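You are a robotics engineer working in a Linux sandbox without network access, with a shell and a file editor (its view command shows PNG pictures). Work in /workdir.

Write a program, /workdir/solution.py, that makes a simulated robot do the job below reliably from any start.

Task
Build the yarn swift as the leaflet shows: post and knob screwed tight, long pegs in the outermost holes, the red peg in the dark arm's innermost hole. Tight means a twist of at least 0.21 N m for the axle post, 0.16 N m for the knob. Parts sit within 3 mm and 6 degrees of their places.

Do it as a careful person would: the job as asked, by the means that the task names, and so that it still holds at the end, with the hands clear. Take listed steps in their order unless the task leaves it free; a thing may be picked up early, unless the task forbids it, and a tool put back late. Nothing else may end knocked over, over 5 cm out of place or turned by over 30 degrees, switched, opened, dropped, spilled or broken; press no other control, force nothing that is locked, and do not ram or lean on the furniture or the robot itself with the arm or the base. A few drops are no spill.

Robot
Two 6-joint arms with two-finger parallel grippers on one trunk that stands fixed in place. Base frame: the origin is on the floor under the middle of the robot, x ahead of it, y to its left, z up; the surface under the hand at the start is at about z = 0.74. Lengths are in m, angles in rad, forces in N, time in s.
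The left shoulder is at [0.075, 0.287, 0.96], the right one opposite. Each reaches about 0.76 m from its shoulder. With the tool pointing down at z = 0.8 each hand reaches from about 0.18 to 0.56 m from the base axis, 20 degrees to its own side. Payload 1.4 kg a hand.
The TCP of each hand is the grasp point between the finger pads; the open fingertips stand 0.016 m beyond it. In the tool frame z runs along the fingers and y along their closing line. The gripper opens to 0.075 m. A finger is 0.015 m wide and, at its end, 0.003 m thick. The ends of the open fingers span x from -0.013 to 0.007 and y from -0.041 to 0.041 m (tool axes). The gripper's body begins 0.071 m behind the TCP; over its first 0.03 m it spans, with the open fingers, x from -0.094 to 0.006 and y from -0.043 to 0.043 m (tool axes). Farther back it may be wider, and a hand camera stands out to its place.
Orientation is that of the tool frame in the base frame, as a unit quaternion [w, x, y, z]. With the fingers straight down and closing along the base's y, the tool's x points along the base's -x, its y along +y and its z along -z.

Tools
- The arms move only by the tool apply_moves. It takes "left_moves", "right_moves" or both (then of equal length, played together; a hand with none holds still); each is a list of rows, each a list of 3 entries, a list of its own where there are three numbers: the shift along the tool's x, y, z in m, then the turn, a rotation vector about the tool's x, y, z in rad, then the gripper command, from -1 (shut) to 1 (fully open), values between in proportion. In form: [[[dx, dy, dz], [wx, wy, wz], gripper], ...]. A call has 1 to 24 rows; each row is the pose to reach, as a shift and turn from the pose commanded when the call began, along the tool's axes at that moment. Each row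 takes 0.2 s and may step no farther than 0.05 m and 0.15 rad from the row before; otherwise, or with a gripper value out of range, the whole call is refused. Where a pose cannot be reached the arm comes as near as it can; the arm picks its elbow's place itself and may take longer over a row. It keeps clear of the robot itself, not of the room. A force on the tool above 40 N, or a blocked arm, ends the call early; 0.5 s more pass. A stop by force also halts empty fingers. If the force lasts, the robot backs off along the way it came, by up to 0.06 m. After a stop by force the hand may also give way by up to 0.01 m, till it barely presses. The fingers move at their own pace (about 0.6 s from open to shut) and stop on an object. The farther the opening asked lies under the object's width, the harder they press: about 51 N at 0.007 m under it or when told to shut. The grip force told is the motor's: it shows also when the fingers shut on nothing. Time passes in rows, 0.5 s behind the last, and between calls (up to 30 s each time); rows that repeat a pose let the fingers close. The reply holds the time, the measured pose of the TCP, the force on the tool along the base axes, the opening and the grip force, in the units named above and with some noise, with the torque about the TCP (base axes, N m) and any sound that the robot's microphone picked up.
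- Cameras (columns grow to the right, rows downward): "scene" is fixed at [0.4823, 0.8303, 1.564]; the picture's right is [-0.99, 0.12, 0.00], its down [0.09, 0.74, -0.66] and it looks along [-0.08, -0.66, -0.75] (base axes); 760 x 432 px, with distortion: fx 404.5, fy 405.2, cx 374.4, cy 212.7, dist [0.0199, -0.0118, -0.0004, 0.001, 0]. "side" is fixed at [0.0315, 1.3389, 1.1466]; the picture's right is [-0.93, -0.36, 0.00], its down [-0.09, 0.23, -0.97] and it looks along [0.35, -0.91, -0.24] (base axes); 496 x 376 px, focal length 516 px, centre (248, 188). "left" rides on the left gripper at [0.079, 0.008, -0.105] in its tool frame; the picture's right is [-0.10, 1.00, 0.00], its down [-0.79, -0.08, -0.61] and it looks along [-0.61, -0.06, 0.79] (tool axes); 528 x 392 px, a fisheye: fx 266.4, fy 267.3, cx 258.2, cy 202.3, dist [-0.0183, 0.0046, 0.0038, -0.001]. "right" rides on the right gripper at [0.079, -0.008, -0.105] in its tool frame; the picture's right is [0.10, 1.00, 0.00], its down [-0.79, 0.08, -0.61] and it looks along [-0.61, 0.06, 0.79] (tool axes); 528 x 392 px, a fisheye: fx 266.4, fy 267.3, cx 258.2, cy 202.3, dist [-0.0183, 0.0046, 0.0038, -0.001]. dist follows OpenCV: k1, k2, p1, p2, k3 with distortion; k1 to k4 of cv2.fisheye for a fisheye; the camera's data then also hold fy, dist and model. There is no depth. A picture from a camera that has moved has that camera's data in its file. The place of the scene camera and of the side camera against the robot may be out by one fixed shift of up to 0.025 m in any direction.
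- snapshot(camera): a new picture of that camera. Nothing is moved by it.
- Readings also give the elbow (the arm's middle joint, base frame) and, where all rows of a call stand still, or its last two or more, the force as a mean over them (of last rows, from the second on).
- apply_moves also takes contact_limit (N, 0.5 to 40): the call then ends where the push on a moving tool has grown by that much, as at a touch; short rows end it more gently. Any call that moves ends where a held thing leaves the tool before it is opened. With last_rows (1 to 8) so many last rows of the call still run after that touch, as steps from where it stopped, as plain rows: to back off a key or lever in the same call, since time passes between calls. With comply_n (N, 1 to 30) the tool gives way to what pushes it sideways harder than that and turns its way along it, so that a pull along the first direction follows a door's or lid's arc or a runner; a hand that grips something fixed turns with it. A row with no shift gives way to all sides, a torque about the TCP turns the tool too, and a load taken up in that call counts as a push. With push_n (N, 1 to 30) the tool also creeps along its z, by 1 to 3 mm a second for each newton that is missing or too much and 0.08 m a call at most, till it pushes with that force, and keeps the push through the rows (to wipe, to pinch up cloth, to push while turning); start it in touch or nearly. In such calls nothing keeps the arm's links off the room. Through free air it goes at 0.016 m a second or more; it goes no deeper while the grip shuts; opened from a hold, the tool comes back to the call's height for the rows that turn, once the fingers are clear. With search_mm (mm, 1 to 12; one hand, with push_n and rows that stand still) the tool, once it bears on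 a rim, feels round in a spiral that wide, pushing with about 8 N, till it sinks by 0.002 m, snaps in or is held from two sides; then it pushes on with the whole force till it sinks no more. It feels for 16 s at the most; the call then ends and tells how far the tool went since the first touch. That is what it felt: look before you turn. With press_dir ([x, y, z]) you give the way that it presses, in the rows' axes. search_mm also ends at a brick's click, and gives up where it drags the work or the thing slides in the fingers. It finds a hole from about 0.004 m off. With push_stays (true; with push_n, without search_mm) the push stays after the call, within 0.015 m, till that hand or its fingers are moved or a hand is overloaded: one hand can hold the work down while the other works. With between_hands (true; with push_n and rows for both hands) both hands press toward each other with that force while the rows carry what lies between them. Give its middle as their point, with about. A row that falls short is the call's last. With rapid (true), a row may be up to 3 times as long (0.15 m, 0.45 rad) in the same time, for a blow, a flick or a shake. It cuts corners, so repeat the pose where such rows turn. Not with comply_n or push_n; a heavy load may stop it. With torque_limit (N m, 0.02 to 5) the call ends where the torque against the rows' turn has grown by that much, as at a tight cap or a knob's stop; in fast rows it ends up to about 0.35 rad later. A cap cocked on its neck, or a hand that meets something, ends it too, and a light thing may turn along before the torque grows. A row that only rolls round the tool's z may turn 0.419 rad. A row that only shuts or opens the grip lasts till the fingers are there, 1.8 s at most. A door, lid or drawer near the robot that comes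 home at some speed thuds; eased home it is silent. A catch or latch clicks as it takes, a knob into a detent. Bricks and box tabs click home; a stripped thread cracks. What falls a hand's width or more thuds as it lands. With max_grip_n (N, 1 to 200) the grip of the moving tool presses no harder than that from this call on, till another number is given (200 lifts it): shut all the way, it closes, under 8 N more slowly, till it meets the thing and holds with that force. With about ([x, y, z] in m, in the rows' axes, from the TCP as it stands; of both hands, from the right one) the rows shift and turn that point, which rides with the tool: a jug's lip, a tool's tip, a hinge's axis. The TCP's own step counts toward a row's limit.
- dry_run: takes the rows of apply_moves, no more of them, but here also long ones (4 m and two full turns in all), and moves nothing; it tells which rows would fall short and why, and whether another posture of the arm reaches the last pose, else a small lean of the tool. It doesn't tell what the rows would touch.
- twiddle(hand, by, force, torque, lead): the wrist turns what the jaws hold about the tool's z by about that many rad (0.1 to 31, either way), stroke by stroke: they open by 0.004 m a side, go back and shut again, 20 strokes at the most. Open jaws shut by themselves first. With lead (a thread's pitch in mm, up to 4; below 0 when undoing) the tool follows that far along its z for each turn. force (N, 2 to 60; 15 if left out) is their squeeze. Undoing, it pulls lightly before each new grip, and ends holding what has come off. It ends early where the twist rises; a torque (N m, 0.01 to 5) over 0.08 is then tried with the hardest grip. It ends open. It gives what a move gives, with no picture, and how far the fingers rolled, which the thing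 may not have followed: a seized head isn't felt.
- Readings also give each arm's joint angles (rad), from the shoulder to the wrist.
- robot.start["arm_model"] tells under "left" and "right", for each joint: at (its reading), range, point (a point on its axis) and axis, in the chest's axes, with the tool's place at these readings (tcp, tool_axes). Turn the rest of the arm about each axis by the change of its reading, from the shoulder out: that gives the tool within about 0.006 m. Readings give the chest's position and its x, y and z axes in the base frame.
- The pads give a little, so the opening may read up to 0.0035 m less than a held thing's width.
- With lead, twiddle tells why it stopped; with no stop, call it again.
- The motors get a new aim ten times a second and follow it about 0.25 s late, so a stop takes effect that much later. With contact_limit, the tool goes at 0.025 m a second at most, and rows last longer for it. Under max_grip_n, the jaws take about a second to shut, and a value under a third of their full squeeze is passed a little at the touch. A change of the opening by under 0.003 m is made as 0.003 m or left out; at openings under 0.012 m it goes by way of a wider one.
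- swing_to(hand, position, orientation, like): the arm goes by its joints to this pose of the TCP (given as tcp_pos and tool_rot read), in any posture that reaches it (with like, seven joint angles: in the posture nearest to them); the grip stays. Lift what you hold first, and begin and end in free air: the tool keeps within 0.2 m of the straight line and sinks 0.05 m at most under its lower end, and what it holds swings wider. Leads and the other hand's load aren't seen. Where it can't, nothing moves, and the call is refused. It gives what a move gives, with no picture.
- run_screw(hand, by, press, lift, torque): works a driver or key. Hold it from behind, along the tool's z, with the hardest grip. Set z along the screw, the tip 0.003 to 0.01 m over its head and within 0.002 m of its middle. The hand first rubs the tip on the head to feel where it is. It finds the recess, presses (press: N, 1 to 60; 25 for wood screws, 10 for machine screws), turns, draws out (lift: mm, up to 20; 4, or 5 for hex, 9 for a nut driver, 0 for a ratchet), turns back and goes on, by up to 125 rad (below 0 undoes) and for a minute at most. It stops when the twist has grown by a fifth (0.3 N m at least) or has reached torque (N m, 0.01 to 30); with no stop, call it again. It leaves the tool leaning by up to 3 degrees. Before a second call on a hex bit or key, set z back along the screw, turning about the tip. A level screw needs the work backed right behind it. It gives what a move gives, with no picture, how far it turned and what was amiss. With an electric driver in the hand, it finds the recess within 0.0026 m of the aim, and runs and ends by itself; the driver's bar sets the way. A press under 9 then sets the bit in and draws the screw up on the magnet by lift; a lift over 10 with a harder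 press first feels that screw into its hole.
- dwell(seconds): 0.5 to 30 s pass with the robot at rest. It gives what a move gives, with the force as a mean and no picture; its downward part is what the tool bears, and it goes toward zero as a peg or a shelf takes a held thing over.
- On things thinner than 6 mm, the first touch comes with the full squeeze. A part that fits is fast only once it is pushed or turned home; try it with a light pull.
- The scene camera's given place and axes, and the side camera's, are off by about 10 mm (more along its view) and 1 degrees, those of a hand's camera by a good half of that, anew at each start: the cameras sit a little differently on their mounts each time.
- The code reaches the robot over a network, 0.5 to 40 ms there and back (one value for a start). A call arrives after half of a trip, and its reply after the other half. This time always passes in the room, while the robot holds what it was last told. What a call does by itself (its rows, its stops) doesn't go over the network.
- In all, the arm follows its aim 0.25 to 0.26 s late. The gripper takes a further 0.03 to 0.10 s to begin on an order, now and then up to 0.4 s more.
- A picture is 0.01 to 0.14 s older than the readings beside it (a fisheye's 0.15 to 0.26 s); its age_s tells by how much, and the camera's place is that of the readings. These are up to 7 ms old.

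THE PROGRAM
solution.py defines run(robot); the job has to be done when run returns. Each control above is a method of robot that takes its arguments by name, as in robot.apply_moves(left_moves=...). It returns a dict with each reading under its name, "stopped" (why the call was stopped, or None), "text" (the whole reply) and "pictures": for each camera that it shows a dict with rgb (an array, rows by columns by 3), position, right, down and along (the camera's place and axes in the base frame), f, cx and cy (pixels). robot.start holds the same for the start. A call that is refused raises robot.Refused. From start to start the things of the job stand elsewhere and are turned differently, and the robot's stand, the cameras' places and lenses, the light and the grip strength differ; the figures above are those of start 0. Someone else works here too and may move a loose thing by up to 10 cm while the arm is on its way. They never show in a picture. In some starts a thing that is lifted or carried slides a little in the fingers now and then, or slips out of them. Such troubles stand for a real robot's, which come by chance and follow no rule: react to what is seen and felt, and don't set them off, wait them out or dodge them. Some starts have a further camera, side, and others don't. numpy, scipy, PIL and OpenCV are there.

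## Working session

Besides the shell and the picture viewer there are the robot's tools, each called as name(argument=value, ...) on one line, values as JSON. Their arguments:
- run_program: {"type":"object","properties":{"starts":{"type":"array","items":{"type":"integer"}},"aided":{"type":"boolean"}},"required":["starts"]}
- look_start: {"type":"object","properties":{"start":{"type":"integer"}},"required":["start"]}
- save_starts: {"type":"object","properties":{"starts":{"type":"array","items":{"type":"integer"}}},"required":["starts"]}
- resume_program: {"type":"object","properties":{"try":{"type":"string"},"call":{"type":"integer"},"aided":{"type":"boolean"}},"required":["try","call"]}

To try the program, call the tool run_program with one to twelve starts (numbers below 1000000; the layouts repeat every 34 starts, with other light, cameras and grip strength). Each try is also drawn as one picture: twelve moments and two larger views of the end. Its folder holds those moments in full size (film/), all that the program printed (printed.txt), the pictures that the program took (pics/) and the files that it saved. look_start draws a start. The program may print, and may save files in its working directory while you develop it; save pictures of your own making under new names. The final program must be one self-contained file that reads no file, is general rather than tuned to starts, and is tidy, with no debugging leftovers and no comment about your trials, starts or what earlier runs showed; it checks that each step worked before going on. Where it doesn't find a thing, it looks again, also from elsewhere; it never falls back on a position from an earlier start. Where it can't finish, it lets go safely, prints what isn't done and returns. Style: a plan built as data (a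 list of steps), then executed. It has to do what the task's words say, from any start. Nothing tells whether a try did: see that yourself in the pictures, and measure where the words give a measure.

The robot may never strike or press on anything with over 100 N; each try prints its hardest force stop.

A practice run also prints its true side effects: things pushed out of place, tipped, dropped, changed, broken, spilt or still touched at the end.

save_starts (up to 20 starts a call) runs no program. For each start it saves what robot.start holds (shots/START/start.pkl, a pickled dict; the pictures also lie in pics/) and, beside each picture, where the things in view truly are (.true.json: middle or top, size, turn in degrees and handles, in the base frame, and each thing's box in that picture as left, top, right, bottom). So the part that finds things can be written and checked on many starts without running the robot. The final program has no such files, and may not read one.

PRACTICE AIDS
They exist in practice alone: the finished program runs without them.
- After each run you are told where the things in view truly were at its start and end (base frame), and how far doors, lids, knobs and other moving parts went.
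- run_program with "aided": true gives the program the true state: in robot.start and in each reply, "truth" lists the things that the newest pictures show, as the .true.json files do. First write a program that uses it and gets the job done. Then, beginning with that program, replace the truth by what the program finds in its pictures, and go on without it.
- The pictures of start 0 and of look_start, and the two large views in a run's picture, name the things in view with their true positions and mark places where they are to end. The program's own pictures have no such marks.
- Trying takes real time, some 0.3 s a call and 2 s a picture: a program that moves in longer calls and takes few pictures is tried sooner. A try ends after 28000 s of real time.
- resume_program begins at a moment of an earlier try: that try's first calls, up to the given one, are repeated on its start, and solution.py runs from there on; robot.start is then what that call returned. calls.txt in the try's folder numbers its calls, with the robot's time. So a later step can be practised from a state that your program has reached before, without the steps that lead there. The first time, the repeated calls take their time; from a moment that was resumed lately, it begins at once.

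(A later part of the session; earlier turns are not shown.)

```bash
cd /workdir && cmp solution.py bak/final_038.py && cat src/e_world.py src/i_eyes.py
```

```text
# ---------------------------------------------------------------- what is believed to be where

def spread(shift, turn):
    """Six standard deviations from those of the shift in mm and the turn in degrees."""
    return np.r_[np.broadcast_to(shift, 3) * MM, np.broadcast_to(turn, 3) * DEG]


ANYWHERE = spread(30, 20)
ON_TABLE = spread((np.inf, np.inf, 0.1), (0.05, 0.05, np.inf))
# What may befall a part between two pictures.
CREEP = spread(0.5, 0.6)
SLIP = spread((5, 0.5, 5), (1, 8, 1))
JOSTLED = spread((1, 1, 0), (0, 0, 0.7))
NUDGED = spread((5, 5, 0), (0, 0, 4))
ROTOR_BUMPED = spread(0, (0.2, 0.2, 3))
# What all edges of a part in one picture may be off by together.
PICTURE_BIAS = np.diag(spread(0.15, 0.06) ** 2)


class Arm:
    """An arm's readings, and the errors that lie between them and its true pose."""
    # Rows: stand (shift, turn); then by joint: zero, give under torque, backlash, passing slack.
    USUAL = np.array([spread(0, (0, -0.75, 0)), np.zeros(6), DEG * np.array([0, 0.06, 0.05, 0.4, 0.7, 0]),
                      DEG * np.array([-0.11, -0.03, -0.03, 0, 0, 0]), np.zeros(6)])
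    DOUBT = np.array([spread(10, 0.35), spread(6, 2.8), DEG * np.array([0, 0.03, 0.04, 0.3, 0.4, 0]),
                      spread(0.8, 0.04), spread(1.2, 0.13)])

    def __init__(self, name):
        self.name, self.side = name, SIDES[name]
        self.parent, self.state, self.shape = None, self.USUAL, None
        self.joints, self.drift = None, np.zeros(6)
        self.gap, self.table_tone, self.camera = FULL_GAP, None, None

    def correct(self, step):
        self.state = self.state + step.reshape(5, 6)

    def stand(self):
        pivot = frame((0.06, 0.3 * self.side, 0.9))
        return nudge(pivot, self.state[0]) @ inv(pivot)

    def true_joints(self, joints):
        _, zero, give, backlash, slack = self.state
        return joints + zero + give * gravity_torques(self.side, joints) + backlash * self.drift + slack

    def tool_at(self, joints):
        return self.stand() @ forward(self.side, self.true_joints(joints))[0]

    def joints_for(self, tools):
        """Joint readings that put the true tool at these frames, and the stretch it takes."""
        joints, stretch = backward(self.side, inv(self.stand()) @ tools)
        return 2 * joints - self.true_joints(joints), stretch

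    def bearing_down(self, tools, force):
        """The poses to aim at so that the soft joints press straight down at these frames."""
        joints = self.joints_for(tools)[0]
        frames, points, ways = forward(self.side, joints)
        torques = (ways * np.cross(frames[..., None, :3, 3] - points, -force * Z)).sum(-1)
        return self.tool_at(joints + torques / JOINT_STIFFNESS)

    def give_under(self, force):
        """How far a force shifts the tool beyond what the joints' readings tell."""
        slopes = joint_jacobian(self.side, self.joints)[:3]
        return slopes @ (self.USUAL[2] * (force @ slopes))

    @property
    def pose(self):
        return self.tool_at(self.joints)

    def jacobian(self, size):
        by_joint = joint_jacobian(self.side, self.true_joints(self.joints))
        matrix = np.zeros((6, size))
        matrix[:, self.span] = np.hstack([
            carry((0.06, 0.3 * self.side, 0.9), self.pose[:3, 3]), by_joint,
            by_joint * gravity_torques(self.side, self.joints), by_joint * self.drift, by_joint])
        return matrix

    def balls(self, joints=None, gap=None):
        """Balls that fill the hand and then the links, for one posture or many."""
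        joints = self.joints if joints is None else joints
        tools, points, _ = forward(self.side, self.true_joints(joints))
        hand = hand_balls(self.gap if gap is None else gap)
        centres = np.concatenate([apply(tools, hand[:, :3]), along_links(points, LINK_BALLS)], -2)
        radii = np.r_[hand[:, 3], [radius for _, _, radius in LINK_BALLS]]
        return np.concatenate([apply(self.stand(), centres), 0 * centres[..., :1] + radii[:, None]], -1)


class Body:
    """A part or a camera. Its state is its pose in its parent: an arm, a part or the room."""

    def __init__(self, name, shape=None, parent=None, local=None):
        self.name, self.shape, self.parent, self.state = name, shape, parent, local
        self.last_seen, self.grasp = frame((0.45, 0, TABLE)), None
        self.in_doubt = self.has_fallen = False

    @property
    def local(self):
        return self.state

    @property
    def pose(self):
        if self.state is None:
            raise Trouble(f"the {self.name} has moved")
        return self.parent.pose @ self.state if self.parent else self.state

    @property
    def root(self):
        return self.parent.root if self.parent and self.parent.shape else self

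    @property
    def mover(self):
        """The part with which this one moves: its root, or the dark arm that turns on the post."""
        return self if self.root is self or self.shape is DARK_ARM else self.parent.mover

    def rides_on(self, other):
        return self is other or self.root is not self and self.parent.rides_on(other)

    def correct(self, step):
        if self.state is not None:
            self.state = nudge(self.state, step)

    def jacobian(self, size):
        matrix = np.zeros((6, size))
        matrix[:, self.span] = np.eye(6)
        if self.parent is None:
            return matrix
        outer = self.parent.pose
        return both(outer) @ matrix + carry(outer[:3, 3], apply(outer, self.state[:3, 3])) @ self.parent.jacobian(size)


class World:
    """A Kalman filter over both arms, their cameras and all parts."""

    def __init__(self, shapes):
        self.arms = {name: Arm(name) for name in SIDES}
        self.parts = {name: Body(name, shape) for name, shape in shapes.items()}
        self.members, self.cov, self.random = [], np.zeros((0, 0)), np.random.default_rng(0)
        for arm in self.arms.values():
            arm.camera = Body("camera", parent=arm, local=MOUNTS[arm.side])
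            self.enrol(arm, Arm.DOUBT.ravel())
            self.enrol(arm.camera, spread((4, 4, 5.5), 0.4))
        for part in self.parts.values():
            self.enrol(part, ANYWHERE)

    def enrol(self, member, doubt):
        member.span = slice(len(self.cov), len(self.cov) + len(doubt))
        self.members.append(member)
        self.cov = linalg.block_diag(self.cov, np.diag(doubt ** 2))

    def known(self):
        return [part for part in self.parts.values() if part.root.state is not None]

    def other(self, arm):
        return next(other for other in self.arms.values() if other is not arm)

    def held_by(self, arm):
        return next((part for part in self.parts.values() if part.parent is arm), None)

    def remember(self):
        return self.cov.copy(), [(member.parent, member.state, member.shape) for member in self.members]

    def recall(self, memory):
        self.cov = memory[0].copy()
        for member, remembered in zip(self.members, memory[1]):
            member.parent, member.state, member.shape = remembered

    @contextmanager
    def supposing(self, part, local):
        """For planning: the belief with a part at another pose in its parent."""
        state, part.state = part.state, local
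        yield
        part.state = state

    def correct(self, step):
        for member in self.members:
            member.correct(step[member.span])

    def move_arm(self, arm, joints):
        """Takes new joint readings; the slack seen at the old ones fades with the way gone."""
        change = joints - (joints if arm.joints is None else arm.joints)
        arm.joints, arm.drift = joints, np.clip(arm.drift + change / 0.003, -1, 1)
        kept = np.exp(-np.abs(change) / 0.15 - norm(change) / 1.5 - 0.01)
        slack = np.arange(arm.span.stop - 6, arm.span.stop)
        arm.state = arm.state * np.r_[np.ones((4, 6)), [kept]]
        self.cov[slack] *= kept[:, None]
        self.cov[:, slack] *= kept
        self.cov[slack, slack] += Arm.DOUBT[4] ** 2 * (1 - kept ** 2)

    def revisit(self, view):
        """Takes an arm back, in thought, to where a picture was taken."""
        if view.arm.joints is not view.joints:
            self.move_arm(view.arm, view.joints)
            view.arm.drift = view.drift
        view.camera = view.arm.camera.pose

    def forget(self, part):
        if part.root.state is not None:
            part.last_seen = part.pose
            part.has_fallen |= part.parent is not None
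        part.parent = part.state = None

    def put(self, part, parent, local, doubt):
        """Forgets what was known of a part and starts from a new guess."""
        part.parent, part.state = parent, local
        self.cov[part.span] = self.cov[:, part.span] = 0
        self.loosen(part, doubt)

    def loosen(self, part, doubt):
        self.cov[part.span, part.span] += np.diag(doubt ** 2)

    def attach(self, part, parent):
        """Lets a part ride on another parent from where it is now."""
        size, pose = len(self.cov), part.pose
        change, rows = np.eye(size), part.jacobian(size)
        if parent is not None:
            rows = both(parent.pose).T @ (rows - carry(parent.pose[:3, 3], pose[:3, 3]) @ parent.jacobian(size))
            pose = inv(parent.pose) @ pose
        change[part.span] = rows
        part.parent, part.state, self.cov = parent, pose, change @ self.cov @ change.T

    def pin(self, part, local, doubt):
        """Takes it as measured that a part has this pose in its parent, where doubt is finite."""
        used = np.isfinite(doubt)
        index = np.arange(part.span.start, part.span.stop)[used]
        gain = self.cov[:, index] @ np.linalg.inv(self.cov[np.ix_(index, index)] + np.diag(doubt[used] ** 2))
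        self.correct(gain @ offset(part.local, local)[used])
        self.cov = self.cov - gain @ self.cov[index]

    def against(self, part, other):
        """Jacobian of a part's twist against another member, in the room's axes."""
        size = len(self.cov)
        return part.jacobian(size) - carry(other.pose[:3, 3], part.pose[:3, 3]) @ other.jacobian(size)

    def matches(self, view, targets, limit):
        screens = [([SHELF + [0, 0, 0, 0.015, 0.015, 0, 0]], frame())]
        screens += [(part.shape.solids, inv(part.pose)) for part in self.known()]
        found = {}
        for target in targets:
            link = self.against(target, view.arm.camera)
            shape, hiding = (view.fingers, []) if target is view.arm else (target.shape, screens)
            match = view.match(shape, target.pose, hiding, link @ self.cov @ link.T, limit)
            if match:
                found[target] = match, link
        return found

    def rough_fit(self, view, found):
        """Searches at random for the best step in those ways in which the doubt spans pixels."""
        links = np.vstack([link for _, link in found.values()])
        values, vectors = np.linalg.eigh(links @ self.cov @ links.T)
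        steps = self.cov @ links.T @ vectors[:, values > 1e-10] / np.sqrt(values[values > 1e-10])
        effects = [match.rows @ link @ steps / math.sqrt(len(match.rows)) for match, link in found.values()]
        _, sizes, ways = np.linalg.svd(np.vstack(effects), full_matrices=False)
        steps = steps @ ways[sizes > min(1.0, sizes[0] / 2)][:10].T
        mean, scatter = np.zeros(steps.shape[1]), 1.5 * np.eye(steps.shape[1])
        for blur in (6, 4, 3, 2):
            draws = self.random.multivariate_normal(mean, scatter, 1200)
            scores = sum(view.contrast(match, draws @ (link @ steps).T, blur) for match, link in found.values())
            best = draws[np.argsort(0.25 * (draws ** 2).sum(1) - scores)[:25]]
            mean, scatter = best[:10].mean(0), np.cov(best.T) + 0.02 * scatter
        return steps @ mean

    def fit(self, view, targets):
        """Corrects the belief by the targets' edges, searching ever closer to them."""
        total, limit, final = np.zeros(len(self.cov)), 7.0, None
        found = self.matches(view, targets, 10.0)
        if any(np.median(match.reach) > 7 for match, _ in found.values()):
            total = self.rough_fit(view, found)
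            self.correct(total)
        while found := self.matches(view, targets, limit):
            links = np.vstack([link for _, link in found.values()])
            shared, start = self.cov @ links.T, total
            for _ in range(3):
                terms = [self.weigh(match, link @ (total - start)) for match, link in found.values()]
                weight = linalg.block_diag(*[term[0] for term in terms])
                blend = np.linalg.inv(np.eye(len(links)) + weight @ links @ shared)
                total = shared @ blend @ (np.concatenate([term[1] for term in terms]) + weight @ links @ total)
            self.correct(total - start)
            final = shared @ blend @ weight @ shared.T
            if limit <= 2:
                break
            limit = max(2.0, 0.7 * max(match.reach.max() for match, _ in found.values()))
        if final is not None:
            self.cov = self.cov - (final + final.T) / 2
        view.camera = view.arm.camera.pose

    @staticmethod
    def weigh(match, twist):
        """Information in a match about the twist, and its pull, with outliers toned down."""
        misses = match.shifts - match.rows @ twist
        scale = np.maximum(0.8, match.reach / 2.5)
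        weights = match.weights * (match.strength > 0) / (1 + (misses / scale) ** 2) ** 2 / scale ** 2
        information = match.rows.T @ (match.rows * weights[:, None])
        soften = np.linalg.inv(np.eye(6) + information @ PICTURE_BIAS)
        return soften @ information, soften @ match.rows.T @ (weights * misses)

    def support(self, view, targets):
        """For the targets in view: the share of their outline that is there, and its length."""
        shares = {}
        for target, (match, _) in self.matches(view, targets, 2.0).items():
            hit = (match.strength > 0) & (np.abs(match.shifts) < 1.2)
            ways = unit(match.rows[:, :3]) * np.sqrt(match.weights * match.outline)[:, None]
            weakest = linalg.eigvalsh(ways[hit].T @ ways[hit] + 1.5 * np.eye(3), ways.T @ ways + 1.5 * np.eye(3))[0]
            length = (ways ** 2).sum()
            shares[target] = min((ways[hit] ** 2).sum() / (length + 1e-9), 1.3 * weakest), length
        return shares


# ---------------------------------------------------------------- looking

# Poses at which the hands rest and from which they look over the table: x, y, heading, tilt, z.
RESTS = {"left": (0.25, 0.46, 0.7, 0), "right": (0.33, -0.3, 0, 0.7, 1.09)}
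LOOKOUTS = {
    "left": [(0.27, 0.3, 0, 0), (0.3, 0.12, -1.6, 0), (0.42, 0.1, -0.55, 0.4), (0.46, 0.3, 0, 0.6),
             (0.42, 0.5, 0.5, 0.4), (0.3, 0.46, 1.5, 0), (0.4, 0.34, -1, 0.25)],
    "right": [(0.27, -0.28, 0, 0), (0.3, -0.12, 1.6, 0), (0.42, -0.1, 0.55, 0.4), (0.46, -0.26, 0, 0.6),
              (0.36, -0.22, -0.9, 0.2)],
}


def lookout(x, y, yaw, tilt, z=1.0):
    return frame((x, y, z), tool_axes(yaw, tilt))


class Eyes(Rig):
    """Finds the parts and keeps track of them."""

    def __init__(self, robot):
        super().__init__(robot)
        self.sought = []
        for arm in self.arms:
            arm.table_tone = table_tone(robot.start["pictures"][arm.name])

    def rest(self, arm):
        pose = lookout(*RESTS[arm.name])
        if norm(offset(arm.pose, pose)) > 0.2 or norm(arm.pose[:3, 3] - pose[:3, 3]) > 0.03:
            self.go(arm, pose)

    def space(self, *without):
        """For planning: what is in the way of a hand while the other one rests."""
        postures = [(arm, arm.joints_for(lookout(*RESTS[arm.name]))[0]) for arm in self.arms]
        return Space(self.room, self.obstacles(*without), postures)

    def missing(self):
        return [part for part in self.parts.values() if part.root.state is None]

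    def family(self, bearer):
        return [part for part in self.world.known() if part.rides_on(bearer)]

    def find_beneath(self, views, part):
        """Looks for a part in the seat over which it was last seen."""
        for seat in [SEATS[part.name]] if part.name in SEATS else PEG_SEATS if part.name in IN_HOLDER else ():
            parent = self.parts[seat.parent]
            if parent.root.state is not None and part.last_seen[2, 3] > TABLE + 0.004:
                last = inv(parent.pose @ seat.local) @ part.last_seen
                if norm(last[:2, 3]) < 0.012:
                    local = seat.local @ frame(axes=spins(2, heading(last)))
                    return find_in_seat(self.world, views, part, parent, local, np.linspace(0, seat.depth, 7))
        return False

    def find_missing(self, views):
        several = len(views) > 2
        for part in self.parts.values():
            if part.state is None and (part.name not in IN_HOLDER or self.parts["holder"].state is not None):
                # One picture may not tell which way up a bar has landed.
                enough = several or part.shape.round or not part.has_fallen
                found = self.find_beneath(views, part) or enough and find(self.world, self.room, views, part)
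                if not found and several and part.last_seen[2, 3] > TABLE + 0.004:
                    find_fallen(self.world, views, part)
        self.take(self.reply)

    def survey(self):
        """Takes pictures from all lookouts and makes sense of them."""
        views = []
        for arm in self.arms[::-1]:
            self.rest(arm)
        for arm in self.arms:
            for pose in LOOKOUTS[arm.name]:
                self.go(arm, lookout(*pose))
                views.append(view := self.picture(arm))
                self.world.fit(view, [arm])
                view.mask_robot()
            self.rest(arm)
        self.take_in(views)

    def take_in(self, views):
        """Calibrates both arms, in ever other orders until the pictures agree; maps the table; finds all parts."""
        world, unknown = self.world, self.world.remember()
        by_arm = [[view for view in views if view.arm is arm] for arm in self.arms]
        for attempt in range(12):
            calibrate(world, self.room, sum(by_arm, []))
            self.refit(views)
            by_arm.sort(key=lambda own: -agreement(world, own))
            bars_missed = sum(not part.shape.round for part in self.missing())
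            self.note("agreement", [round(agreement(world, own), 2) for own in by_arm], bars_missed)
            if agreement(world, by_arm[1]) - 0.05 * bars_missed > 0.8 - 0.005 * attempt:
                break
            world.recall(unknown)
            for own in by_arm:
                world.random.shuffle(own)
        else:
            raise Trouble("the pictures don't agree")
        for view in views:
            world.revisit(view)
            self.room.add(view)
        self.room.map_edges(world.known())
        for part in self.parts.values():
            world.forget(part)
        for _ in range(2):
            self.find_missing(views)
            self.refit(views)
        self.room.map_edges(world.known())

    def look_from_afar(self, spot):
        """Yields pictures from all lookouts, those near a spot first; never twice from one place."""
        stations = [(arm, lookout(*pose)) for arm in self.arms for pose in LOOKOUTS[arm.name]]
        stations.sort(key=lambda station: norm(apply(station[1], (-0.18, 0, 0.24)) - spot))
        for arm, pose in stations:
            with suppress(Trouble):
                self.rest(self.world.other(arm))
                self.go(arm, nudge(pose, self.world.random.uniform(-1, 1, 6) * spread((20, 30, 0), (0, 0, 8))))
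                yield self.look(arm)

    def locate(self, *needed):
        """Looks for the parts that are needed or have newly gone missing."""
        def wanted():
            return [part for part in self.missing() if part in needed or part not in self.sought]

        views = []
        for view in self.look_from_afar(wanted()[0].root.last_seen[:3, 3]) if wanted() else ():
            views.append(view)
            self.find_missing(views)
            if not wanted():
                break
        self.sought = self.missing()
        for part in wanted():
            raise Trouble(f"the {part.name} isn't to be seen")

    def refit(self, views):
        for view in views:
            self.world.revisit(view)
            self.world.fit(view, self.world.known())
        self.take(self.reply)

    def verdict(self, view, part):
        """Whether a picture shows a part where it is thought to be; None if it can't tell."""
        share, length = self.world.support(view, [part]).get(part, (0, 0))
        table, in_view = coverage(view, part, BLUE)
        if length < (14 if part.shape.round else 45):
            return None
        if share < 0.35 or table > 0.3 and in_view > 0.3 and share < 0.6:
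            return False
        return True if share > 0.5 else None

    def look(self, arm):
        """Corrects the belief by a new picture, and finds again what has moved."""
        world, view, held = self.world, self.picture(arm), self.world.held_by(arm)
        if held:
            if not self.grips(arm, held):
                raise Trouble(f"the {held.name} has slipped out")
            world.loosen(held, CREEP)
        parts, before = [part for part in world.known() if part.root.parent in (None, arm)], world.remember()
        world.fit(view, parts)
        doubted = [part.mover for part in parts
                   if (part is part.mover or not part.shape.round) and self.verdict(view, part) is False]
        astray = [part for part in parts if part in doubted]
        if astray:
            world.recall(before)
            world.fit(view, [part for part in parts if part.mover not in astray])
        for mover in astray:
            if mover.root.state is not None:
                self.follow_up(view, mover)
        if held:
            held.in_doubt = held in astray and self.verdict(view, held) is False
        return view

    def follow_up(self, view, mover):
        """Tries poses near by for a part that doesn't show as expected; forgets it if it is gone."""
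        world, parts = self.world, [part for part in self.world.known() if part.mover is mover]
        believed, bare = world.remember(), coverage(view, mover, BLUE)[0] > 0.3

        def edges():
            return sum(evidence(world, view, part) for part in parts)

        def colours():
            return sum(colour_at(view, part.shape.colour, apply(part.pose, part.shape.balls[:, :3])).sum()
                       for part in parts)

        def fit_from(local, doubt):
            mover.state = local
            world.loosen(mover, doubt)
            world.fit(view, parts)

        if mover is not mover.root:
            starts, doubt = [best_move(world, mover, frame(axes=spins(2, DEG * outward(3, 20))), colours)], ROTOR_BUMPED
        elif mover.parent:
            down = -mover.parent.pose[2, :3] * [1, 0, 1]
            starts, doubt = shifted(mover.local, np.outer(np.arange(5) * 0.007, down)), SLIP
        else:
            starts, doubt = [mover.local], NUDGED
        outcomes = [(edges() + 4, believed)]
        world.fit(view, parts)
        outcomes.append((edges() + 4, world.remember()))
        for start in starts:
            world.recall(believed)
            fit_from(start, doubt)
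            if mover is mover.root and not mover.shape.round:
                fit_from(best_move(world, mover, frame(np.outer(outward(1.5 * MM, 20), X)), edges), JOSTLED)
            outcomes.append((edges(), world.remember()))
        world.recall(best := max(outcomes, key=by_score)[1])
        if mover.parent is None and not (verdict := self.verdict(view, mover)):
            world.recall(believed)
            world.forget(mover)
            if verdict is False and mover.shape.round:
                find(world, self.room, [view], mover)
            elif not bare:
                world.recall(best)
```

```bash
cd /workdir && cat x.py mc3.py t38.py && sed -n 1,75p src/d_view.py && sed -n 85,142p src/c_shapes.py
```

```text
from dev import *
import traceback,builtins
def print(*a,flush=True): builtins.print(*a,file=open('notes.txt','a'),flush=True)
DR=np.random.default_rng()
class Job(Builder):
    def note(s,*w): print(f'[{s.robot.n}]',*[mmdeg(x) if isinstance(x,np.ndarray) and x.shape==(6,) else round(float(x),3) if isinstance(x,float) else x for x in w],flush=True)
    def look(s,arm):
        v=super().look(arm); cv2.imwrite(f'k{s.robot.n:04d}.jpg',draw(s.world,v,2))
        held=s.world.held_by(arm); tr=s.robot.log[-1][2].get('truth')
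        if held: s.note('  held',held.name,offset(getattr(s,'was',{}).get(held.name,held.local),held.local),s.world.support(v,[held]).get(held)and np.round(s.world.support(v,[held])[held],2)); s.was={held.name:held.local}
        else: s.was={}
        return v
    def follow_up(s,v,root):
        s.note('ASTRAY',root.name,np.round(list(s.world.support(v,[root]).values()),2),np.round(coverage(v,root,BLUE),2),root.pose[:3,3]); super().follow_up(v,root); s.note('   ->',None if root.state is None else root.pose[:3,3])
    def send(s,arm,aims,**o):
        ok=super().send(arm,aims,**o)
        if not ok and not o: s.note('STOP',s.reply['stopped'],[l for l in s.reply['text'].split('\n') if not l.startswith(('left_','right_','chest','time'))])
        return ok
    chance=0; dropped=()
    def follow(s,arm,path,speed=1.0):
        load=s.world.held_by(arm)
        if load and load.name not in s.dropped and len(path)>12:
            s.dropped=(*s.dropped,load.name)
            if DR.random()<s.chance:
                s.cut=int(DR.integers(3,14))
                with suppress(Trouble): super().follow(arm,path,speed)
                s.resync(arm); s.note('TESTDROP',load.name,load.pose[:3,3],lean(load.pose)/DEG); s.shut_hand(arm); raise Trouble('drop '+load.name)
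        super().follow(arm,path,speed)
    cut=0
    def call(s,c,**k):
        if s.cut:
            (h,rows),=k.items(); n=min(s.cut,len(rows)-3); s.cut=0
            super().call(c,**{h:rows[:n]+[[a,b,.6] for a,b,_ in rows[n:n+3]]}); raise Trouble('cut')
        return super().call(c,**k)
    def mark(s,name): save(s,name+'.pkl'); print('MARK',name,'call',s.robot.n,flush=True)
def resume(robot,f,n):
    L=Log(robot); j=load(Job,'/workdir/runs/'+f+'.pkl',L); L.n=n; j.take(robot.start); return L,j
def go(robot,src=None,n=0,first=0,last=99,chance=0,prep=None):
    Job.chance=chance
    t0=time.time(); L,j=resume(robot,src,n) if src else (L:=Log(robot),Job(L)); tr=[]
    if prep: prep(j)
    try:
        for i,step in list(enumerate(PLAN))[first:last]:
            for k in range(ATTEMPTS):
                j.setbacks=k
                try: getattr(j,step.action)(*step.arguments); break
                except Trouble as e: print(f'[{L.n}] TROUBLE',step.text,':',e,flush=True); tr.append(f'{L.n} {e}')
                except Exception as e: print(f'[{L.n}] CRASH',traceback.format_exc()); tr.append(f'{L.n} CRASH {e}')
                try:
                    j.recover()
                    if k%3==1: j.reconsider()
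                except Trouble as e: print(f'[{L.n}] TROUBLE in recover',e)
                except Exception as e: print(f'[{L.n}] CRASH',traceback.format_exc()); tr.append(f'{L.n} CRASH {e}')
            else: print('GAVE UP',step.text); tr.append('GAVE UP'); carry_out(j,PLAN[-1]); break
            j.mark(f's{i+1}')
    finally: L.save(); builtins.print(f'END calls {L.n} real {time.time()-t0:.0f}s cpu {time.process_time():.0f}s',[t[:44] for t in tr[:5]],len(tr),tr[-1:]==['GAVE UP'])
"""mc3.py STEP NAME quarters nsamples [layouts]: a bar lands rolled near its way; the step is played kinematically"""
from fake import *
import io,os
from dev import _P,_U
step,name,Q,N=int(sys.argv[1]),sys.argv[2],int(sys.argv[3]),int(sys.argv[4])
class F(Fake):
    def lower_onto(s,arm,part,place,depth):
        super().lower_onto(arm,part,place,depth)
        if depth>.01:
            s.log.append(('tip',arm.name,np.round(arm.pose[:3,3],2).tolist(),round(float(freedom(arm.joints,0.)),2)))
            c=apply(part.pose,part.shape.height/2*Z); s.pd=frame((*c[:2],TABLE),spins(2,heading(part.pose)))
            chain=[SHAPES[part.name]]+ROLLED[SHAPES[part.name]]; s.next=chain[chain.index(part.shape)-1]
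    next=None
    def find_missing(s,views):
        for p in s.parts.values():
            if p.state is None:
                p.state=s.pd
                if s.next: p.shape,s.next=s.next,None
def clone(j):
    b=io.BytesIO(); _P(b).dump(j.__dict__); b.seek(0); k=F.__new__(F); k.__dict__.update(_U(b).load()); return k
def f(n):
    j=F(n); r=np.random.default_rng(n); out=[]
    try:
        for st in PLAN[:step]: getattr(j,st.action)(*st.arguments)
    except Trouble as e: return []
    p0=j.parts[name].pose; hub=j.site[:3,3]
    for tries in range(3000):
        if len(out)>=N: break
        k=clone(j); p=k.parts[name]; p.shape=ROLLED[p.shape][Q-1]; p.has_fallen=True
        c=p0[:3,3]+(hub-p0[:3,3])*r.uniform(0,.6)+r.normal(0,.03,3); c[2]=TABLE
        pose=frame(c,spins(2,heading(p0)+r.normal(0,.4)+PI*r.integers(2)))
        if any(overlap(p.shape,pose,o)>0 for o in k.world.known() if o is not p) or k.room.read(k.room.inland,balls_at(p.shape,pose)).min()<.005: continue
        k.world.put(p,None,pose,spread(1,1)); k.log=[]; t=time.time(); res='ok'
        try: getattr(k,PLAN[step].action)(*PLAN[step].arguments)
        except Trouble as e: res=str(e)
        out.append(res)
        if res!='ok' or os.environ.get('V'): print(n,c[:2].round(2),round(heading(pose)/DEG),res,f'{time.time()-t:.0f}s',[w if w[0] in('tip','LIMIT') else w[0] for w in k.log],flush=True)
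    return out
if __name__=='__main__':
    from multiprocessing import Pool
    res=sum(Pool(2).map(f,[int(a) for a in sys.argv[5:]] or range(0,34,3),1),[])
    print(name,Q,res.count('ok'),'of',len(res))
import sys,pickle,re,numpy as np
T={'foot':'cross foot','base':'swift base'}
for run in sys.argv[1:]:
    try: L=pickle.load(open(f'runs/{run}/log.pkl','rb'))
    except Exception as e: print(run,'no log'); continue
    for l in open(f'runs/{run}/notes.txt'):
        if m:=re.match(r'\[(\d+)\] hop (.*) (left|right) \[',l): name,h=m[2],m[3]
        if 'TROUBLE' in l: print(l.strip()[:100])
        if m:=re.match(r'\[(\d+)\] tipped \[(.*?)\] (\S+) \[(.*?)\]',l):
            k=int(m[1])-(111 if run[:3]=="040" else 0); s=f'{run[4:]} {k} {name} {h[0]} {m[3][:4]} |'
            for n,_,e in L[k-1:k+4]:
                t=[t for t in e.get('truth') or [] if t['name']==T.get(name,name)]
                s+=f" {round(t[0]['centre'][2]*1000)-740}/{t[0]['tilt']}" if t else ' -'
                s+=f"(z{e[h+'_tcp_pos'][2]*1000-740:.1f} F{e[h+'_contact_force'][2]:.0f} g{e[h+'_finger_gap']*1000:.0f})" if h+'_tcp_pos' in e else ''
            print(s)


# ---------------------------------------------------------------- pictures

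Match = namedtuple("Match", "colour pixels normals flows rows reach shifts strength weights outline")


def sample(image, pixels, beyond=None):
    pixels = pixels.astype(np.float32)
    border = cv2.BORDER_REPLICATE if beyond is None else cv2.BORDER_CONSTANT
    return cv2.remap(image, pixels[..., 0], pixels[..., 1], cv2.INTER_LINEAR,
                     borderMode=border, borderValue=beyond or 0)


def tones_of(image):
    red, green, blue = np.log(image + 6.0).transpose(2, 0, 1)
    return np.dstack([blue - red, green - red, (red + green + blue) / 3]).astype(np.float32)


def table_tone(picture):
    tones = tones_of(cv2.blur(picture["rgb"], (5, 5))).reshape(-1, 3)
    tones = tones[tones[:, 2] > 3.6]
    return np.median(tones[tones[:, 0] > np.percentile(tones[:, 0], 97) - 0.15], 0)


class Fingers:
    """The fingers' outline, which tells how the camera sits on the hand."""
    colour = Colour((-0.39, -0.19, -0.85), (0.16, 0.1, 0.45))

    def __init__(self, side, gap):
        self.signs = (-side, side)
        self.outlines = [(outline + gap / 2 * Y) * [1, sign, 1]
                         for outline, sign in zip(FINGER_OUTLINES, self.signs)]

    def seen_from(self, eye):
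        found = []
        for outline, sign in zip(self.outlines, self.signs):
            for start, end in zip(outline[:5], outline[1:6]):
                points = strung(start, end, EDGE_SPACING)[1:-1]
                points = points[points[:, 2] > -0.045]
                ways = unit(end - start) + 0 * points
                found.append((points, ways, sign * np.cross(eye - points, ways),
                              np.ones(len(points), bool)))
        return [np.concatenate(column) for column in zip(*found)]


class View:
    """A picture from the fisheye on a hand, with the robot's own body masked out."""

    def __init__(self, picture, arm, other_arm):
        self.arm, self.joints, self.drift, self.camera = arm, arm.joints, arm.drift, arm.camera.pose
        self.image = cv2.GaussianBlur(picture["rgb"].astype(np.float32), (0, 0), 0.6)
        self.tones = tones_of(self.image) - arm.table_tone
        self.focal = np.array([picture["f"], picture["fy"]])
        self.centre = np.array([picture["cx"], picture["cy"]])
        self.lens = np.r_[np.asarray(picture["dist"])[3::-1], 1]
        self.fingers = Fingers(arm.side, arm.gap)
        self.robot_balls = np.r_[other_arm.balls(), arm.balls()[-4:]]
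        self.maps = {}
        self.mask_robot()

    def project(self, points):
        """Pixels of points given in the camera's frame."""
        radius = norm(points[..., :2]) + 1e-12
        angle = np.minimum(np.arctan2(radius, points[..., 2]), 1.5)
        scale = angle * np.polyval(self.lens, angle ** 2) / radius
        return points[..., :2] * scale[..., None] * self.focal + self.centre

    def mask_robot(self):
        height, width = self.image.shape[:2]
        clear = np.zeros((height, width), np.uint8)
        cv2.circle(clear, self.centre.astype(int).tolist(), 262, 1, -1)
        clear[:3] = clear[:, :3] = clear[:, -3:] = clear[-3:] = 0
        from_tool = inv(self.arm.camera.local)
        feet = []
            enter = np.maximum(enter, (-cross - root) / square)
            leave = np.minimum(leave, (-cross + root) / square)
        hidden |= (enter < leave) & (enter < 1) & (leave > 0)
    return hidden


class Bar(Shape):
    """A bar along x with a half-lap notch in its top (1), its underside (-1) or neither."""
    round = False

    def __init__(self, colour, length, width, height, notch=0, holes=(), stud=0.0):
        super().__init__(colour)
        self.length, self.width, self.height = length, width, height
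        end, side, middle = length / 2, width / 2, height / 2
        cut = [(side, height), (side, middle), (-side, middle), (-side, height)] if notch else []
        profile = [(-end, 0), (end, 0), (end, height)] + cut + [(-end, height)]
        if notch < 0:
            profile = [(-x, height - z) for x, z in profile]
        corners = np.array([(x, 0, z) for x, z in profile])
        faces = unit(np.cross(Y, np.roll(corners, -1, 0) - corners))
        for i, corner in enumerate(corners):
            self.line(corner - side * Y, corner + side * Y, faces[i - 1], faces[i])
            for way in (Y, -Y):
                self.line(corners[i - 1] + side * way, corner + side * way, faces[i - 1], way)
        for x, radius in holes:
            self.ring(x * X + (middle if notch > 0 and x == 0 else height) * Z, radius, Z, True)
        self.solids = [(0, 0, middle, end, side, middle, 0)]
        if notch:
            self.solids = [(sign * (end + side) / 2, 0, middle, (end - side) / 2, side, middle, 0)
                           for sign in (1, -1)]
            self.solids.append((0, 0, middle - notch * middle / 2, end, side, middle / 2, 0))
        if stud:
            self.solids.append((0, 0, stud / 2, 4 * MM, 4 * MM, stud / 2, 4 * MM))
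        for y in (side - middle, middle - side):
            self.balls += [(x, y, middle, middle) for x in strung([middle - end], [end - middle], 0.02)[:, 0]]
        self.stances = self.steady = [Stance(frame(), length, width, (2 * MM, height - 2 * MM))]
        self.finish()


class Rolled(Shape):
    """A bar that lies on another of its long faces: rolled about its length by quarter turns."""
    round = False

    def __init__(self, bar, quarters):
        super().__init__(bar.colour)
        turn = spins(0, quarters * PI / 2)
        self.length, self.width, self.height = np.abs(turn @ [bar.length, bar.width, bar.height])
        move = frame(self.height / 2 * Z, turn) @ frame(-bar.height / 2 * Z)
        self.edges = bar.edges @ turn.T + np.outer([1, 0, 0, 0], move[:3, 3])
        self.solids = np.c_[apply(move, bar.solids[:, :3]), np.abs(bar.solids[:, 3:6] @ turn.T), 0 * bar.solids[:, 6]]
        self.balls = np.c_[apply(move, bar.balls[:, :3]), bar.balls[:, 3]]
        self.stances = self.steady = [Stance(frame(), self.length, self.width, (2 * MM, self.height - 2 * MM))]
        self.finish()


class Turned(Shape):
    """A part that is round about z: sections of radius, lower and upper end; a ball as head."""
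    round = True
```

```bash
cd /workdir && export OMP_NUM_THREADS=1 && grep -n "width_at" -A4 src/c_shapes.py | head -30 && cat fake.py | head -80 && grep -n "def frame" -A12 src/a_geom.py && grep -n "def outward" -A5 src/a_geom.py
```

```text
46:    def width_at(self, grasp):
47-        height = apply(grasp, 0.01 * Z)[2]
48-        return next((2 * radius for radius, low, high in self.flanks if low <= height <= high), self.width)
49-
50-    def seen_from(self, eye):
"""kinematic dry run of the whole plan on a layout's truth"""
from t7 import *
import traceback
def real(run):
    j=load(Builder,f'runs/{run}/s1.pkl'); return j.world,j.room
def shaken(n):
    """layout n%100; n//100 seeds the errors of the stands"""
    w,room=fake(n%100)
    if n>=100:
        r=np.random.default_rng(n); d=np.r_[r.normal(0,.009,2),0]; e=np.r_[r.normal(0,.007,2),r.normal(0,.002),0,0,0]
        for p in w.parts.values():
            if p.parent is None: p.state=shifted(p.state,d)
        room.table=np.roll(room.table,np.round(d[:2]/CELL).astype(int),(0,1)); room.map_edges(w.known())
        for a in w.arms.values():
            st=a.state.copy(); st[0]+=e*a.side+r.normal(0,1,6)*spread(0,.3); st[1]+=r.normal(0,1,6)*spread(5,2.5); a.state=st; w.move_arm(a,a.joints_for(lookout(*RESTS[a.name]))[0])
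    return w,room
def arg(a): return int(a) if a.isdigit() else a
class Fake(Builder):
    def __init__(s,start,verbose=False):
        s.world,s.room=shaken(start) if isinstance(start,int) else real(start); s.arms,s.parts=list(s.world.arms.values()),s.world.parts
        s.aims,s.openings,s.shut={},dict.fromkeys(s.arms,FULL_GAP),set(); s.site,s.holes,s.sought,s.holder_home=None,{},[],None; s.seats={'outermost':OUTER_SEATS}; s.setbacks=0; s.v=verbose; s.log=[]; s.reply={}; s.worst=1
        for a in s.arms: s.resync(a)
    def survey(s): pass
    def find_inner_hole(s): s.seats['innermost']=INNER_SEATS[:1]
    def drag(s,u): p=u.part; s.pd=dragged(p,None if u.pinched else apply(p.pose@u.touch,FINGERTIP),u.shift)[-1]; s.swing(u); super().drag(u)
    def swing(s,u):
        p=u.part
        if u.pinched and lean(p.pose)>PI/4:
            t=p.pose@u.touch; y=t[:3,1]; a=p.pose[:3,2]; k=wrap(math.atan2(y[1],y[0])-math.atan2(a[1],a[0])-PI/2,PI); s.pd=shifted(turned(p.pose,apply(t,.005*Z),k*Z),u.shift)
    def find_missing(s,views):
        for p in s.parts.values():
            if p.state is None: p.state=s.pd
    def note(s,*w):
        if w[0] in('hop','aside','sweep','holes','drag'): s.log.append(w)
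        if s.v and w[0] not in('lower','press','seat','down','dragged'): print(*w)
    def reading(s,a,n): return np.zeros(3)
    def look(s,a): return None
    def verdict(s,v,p): return True
    def confirm(s,p,seat):
        t=heading(inv(seat.local)@p.local); p.state=seat.local@frame(axes=spins(2,0 if p.shape.round else t-wrap(t,PI)))
    def grips(s,a,p): return True
    def stroke(s,a,p,seat,span,w): s.log.append(('span',round(float(span),1))); return True
    def send(s,a,aims,**o):
        j,st=backward(a.side,aims); steps=inv(np.r_[[s.aims[a]],aims[:-1]])@aims
        assert norm(steps[:,:3,3]).max()<.05 and norm(rotvec(steps)).max()<.15,'step'
        if freedom(j,st).min()<-.02: s.log.append(('LIMIT',freedom(j,st).min().round(2),traceback.extract_stack()[-3].name,traceback.extract_stack()[-4].name))
        s.world.move_arm(a,j[-1]); s.aims[a]=aims[-1]; p=s.world.held_by(a); a.gap=(p.shape.width if p else .03) if a in s.shut else s.openings[a]; return True
def press(s,force): s.rig.slide(s.arm,s.tool(0))
Fitting.bearing=lambda s:10
Fitting.press=press
def one(st,verbose=False):
    t=time.time(); j=Fake(st,verbose); ok='ok'
    for step in PLAN:
        try: getattr(j,step.action)(*step.arguments)
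        except Trouble as e:
            ok=f'FAIL {step.text}: {e}'
            if verbose: traceback.print_exc()
            break
    c=lambda k:sum(w[0]==k for w in j.log)
    print(st,f'{time.time()-t:.0f}s site',j.site[:2,3].round(2),round(heading(j.site)/DEG),'hops',c('hop'),'aside',c('aside'),'drag',c('drag'),'sweeps',c('sweep'),'span',[w[1] for w in j.log if w[0]=='span'],'holes',[float(w[1][-1]) for w in j.log if w[0]=='holes'],[w for w in j.log if w[0]=='LIMIT'][:2],ok,flush=True)
    return j
if __name__=='__main__':
    if len(sys.argv)==2: one(arg(sys.argv[1]),True)
    else:
        from multiprocessing import Pool
        def f(s): one(s)
        Pool(2).map(f,[arg(a) for a in sys.argv[1:]] or range(34),1)
70:def frame(position=(0, 0, 0), axes=np.eye(3)):
71-    pose = np.zeros(np.broadcast_shapes(np.shape(position)[:-1], axes.shape[:-2]) + (4, 4))
72-    pose[..., :3, :3], pose[..., :3, 3], pose[..., 3, 3] = axes, position, 1
73-    return pose
74-
75-
76-def inv(pose):
77-    back = pose[..., :3, :3].swapaxes(-1, -2)
78-    return frame(-(back @ pose[..., :3, 3:])[..., 0], back)
79-
80-
81-def apply(pose, points):
82-    points = np.asarray(points, float)
144:def outward(step, count):
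145-    """Multiples of a step on both sides of zero, the smallest first."""
146-    return step * np.array(sorted(range(-count, count + 1), key=abs))
147-
148-
149-def distance_to(points, solid):
```

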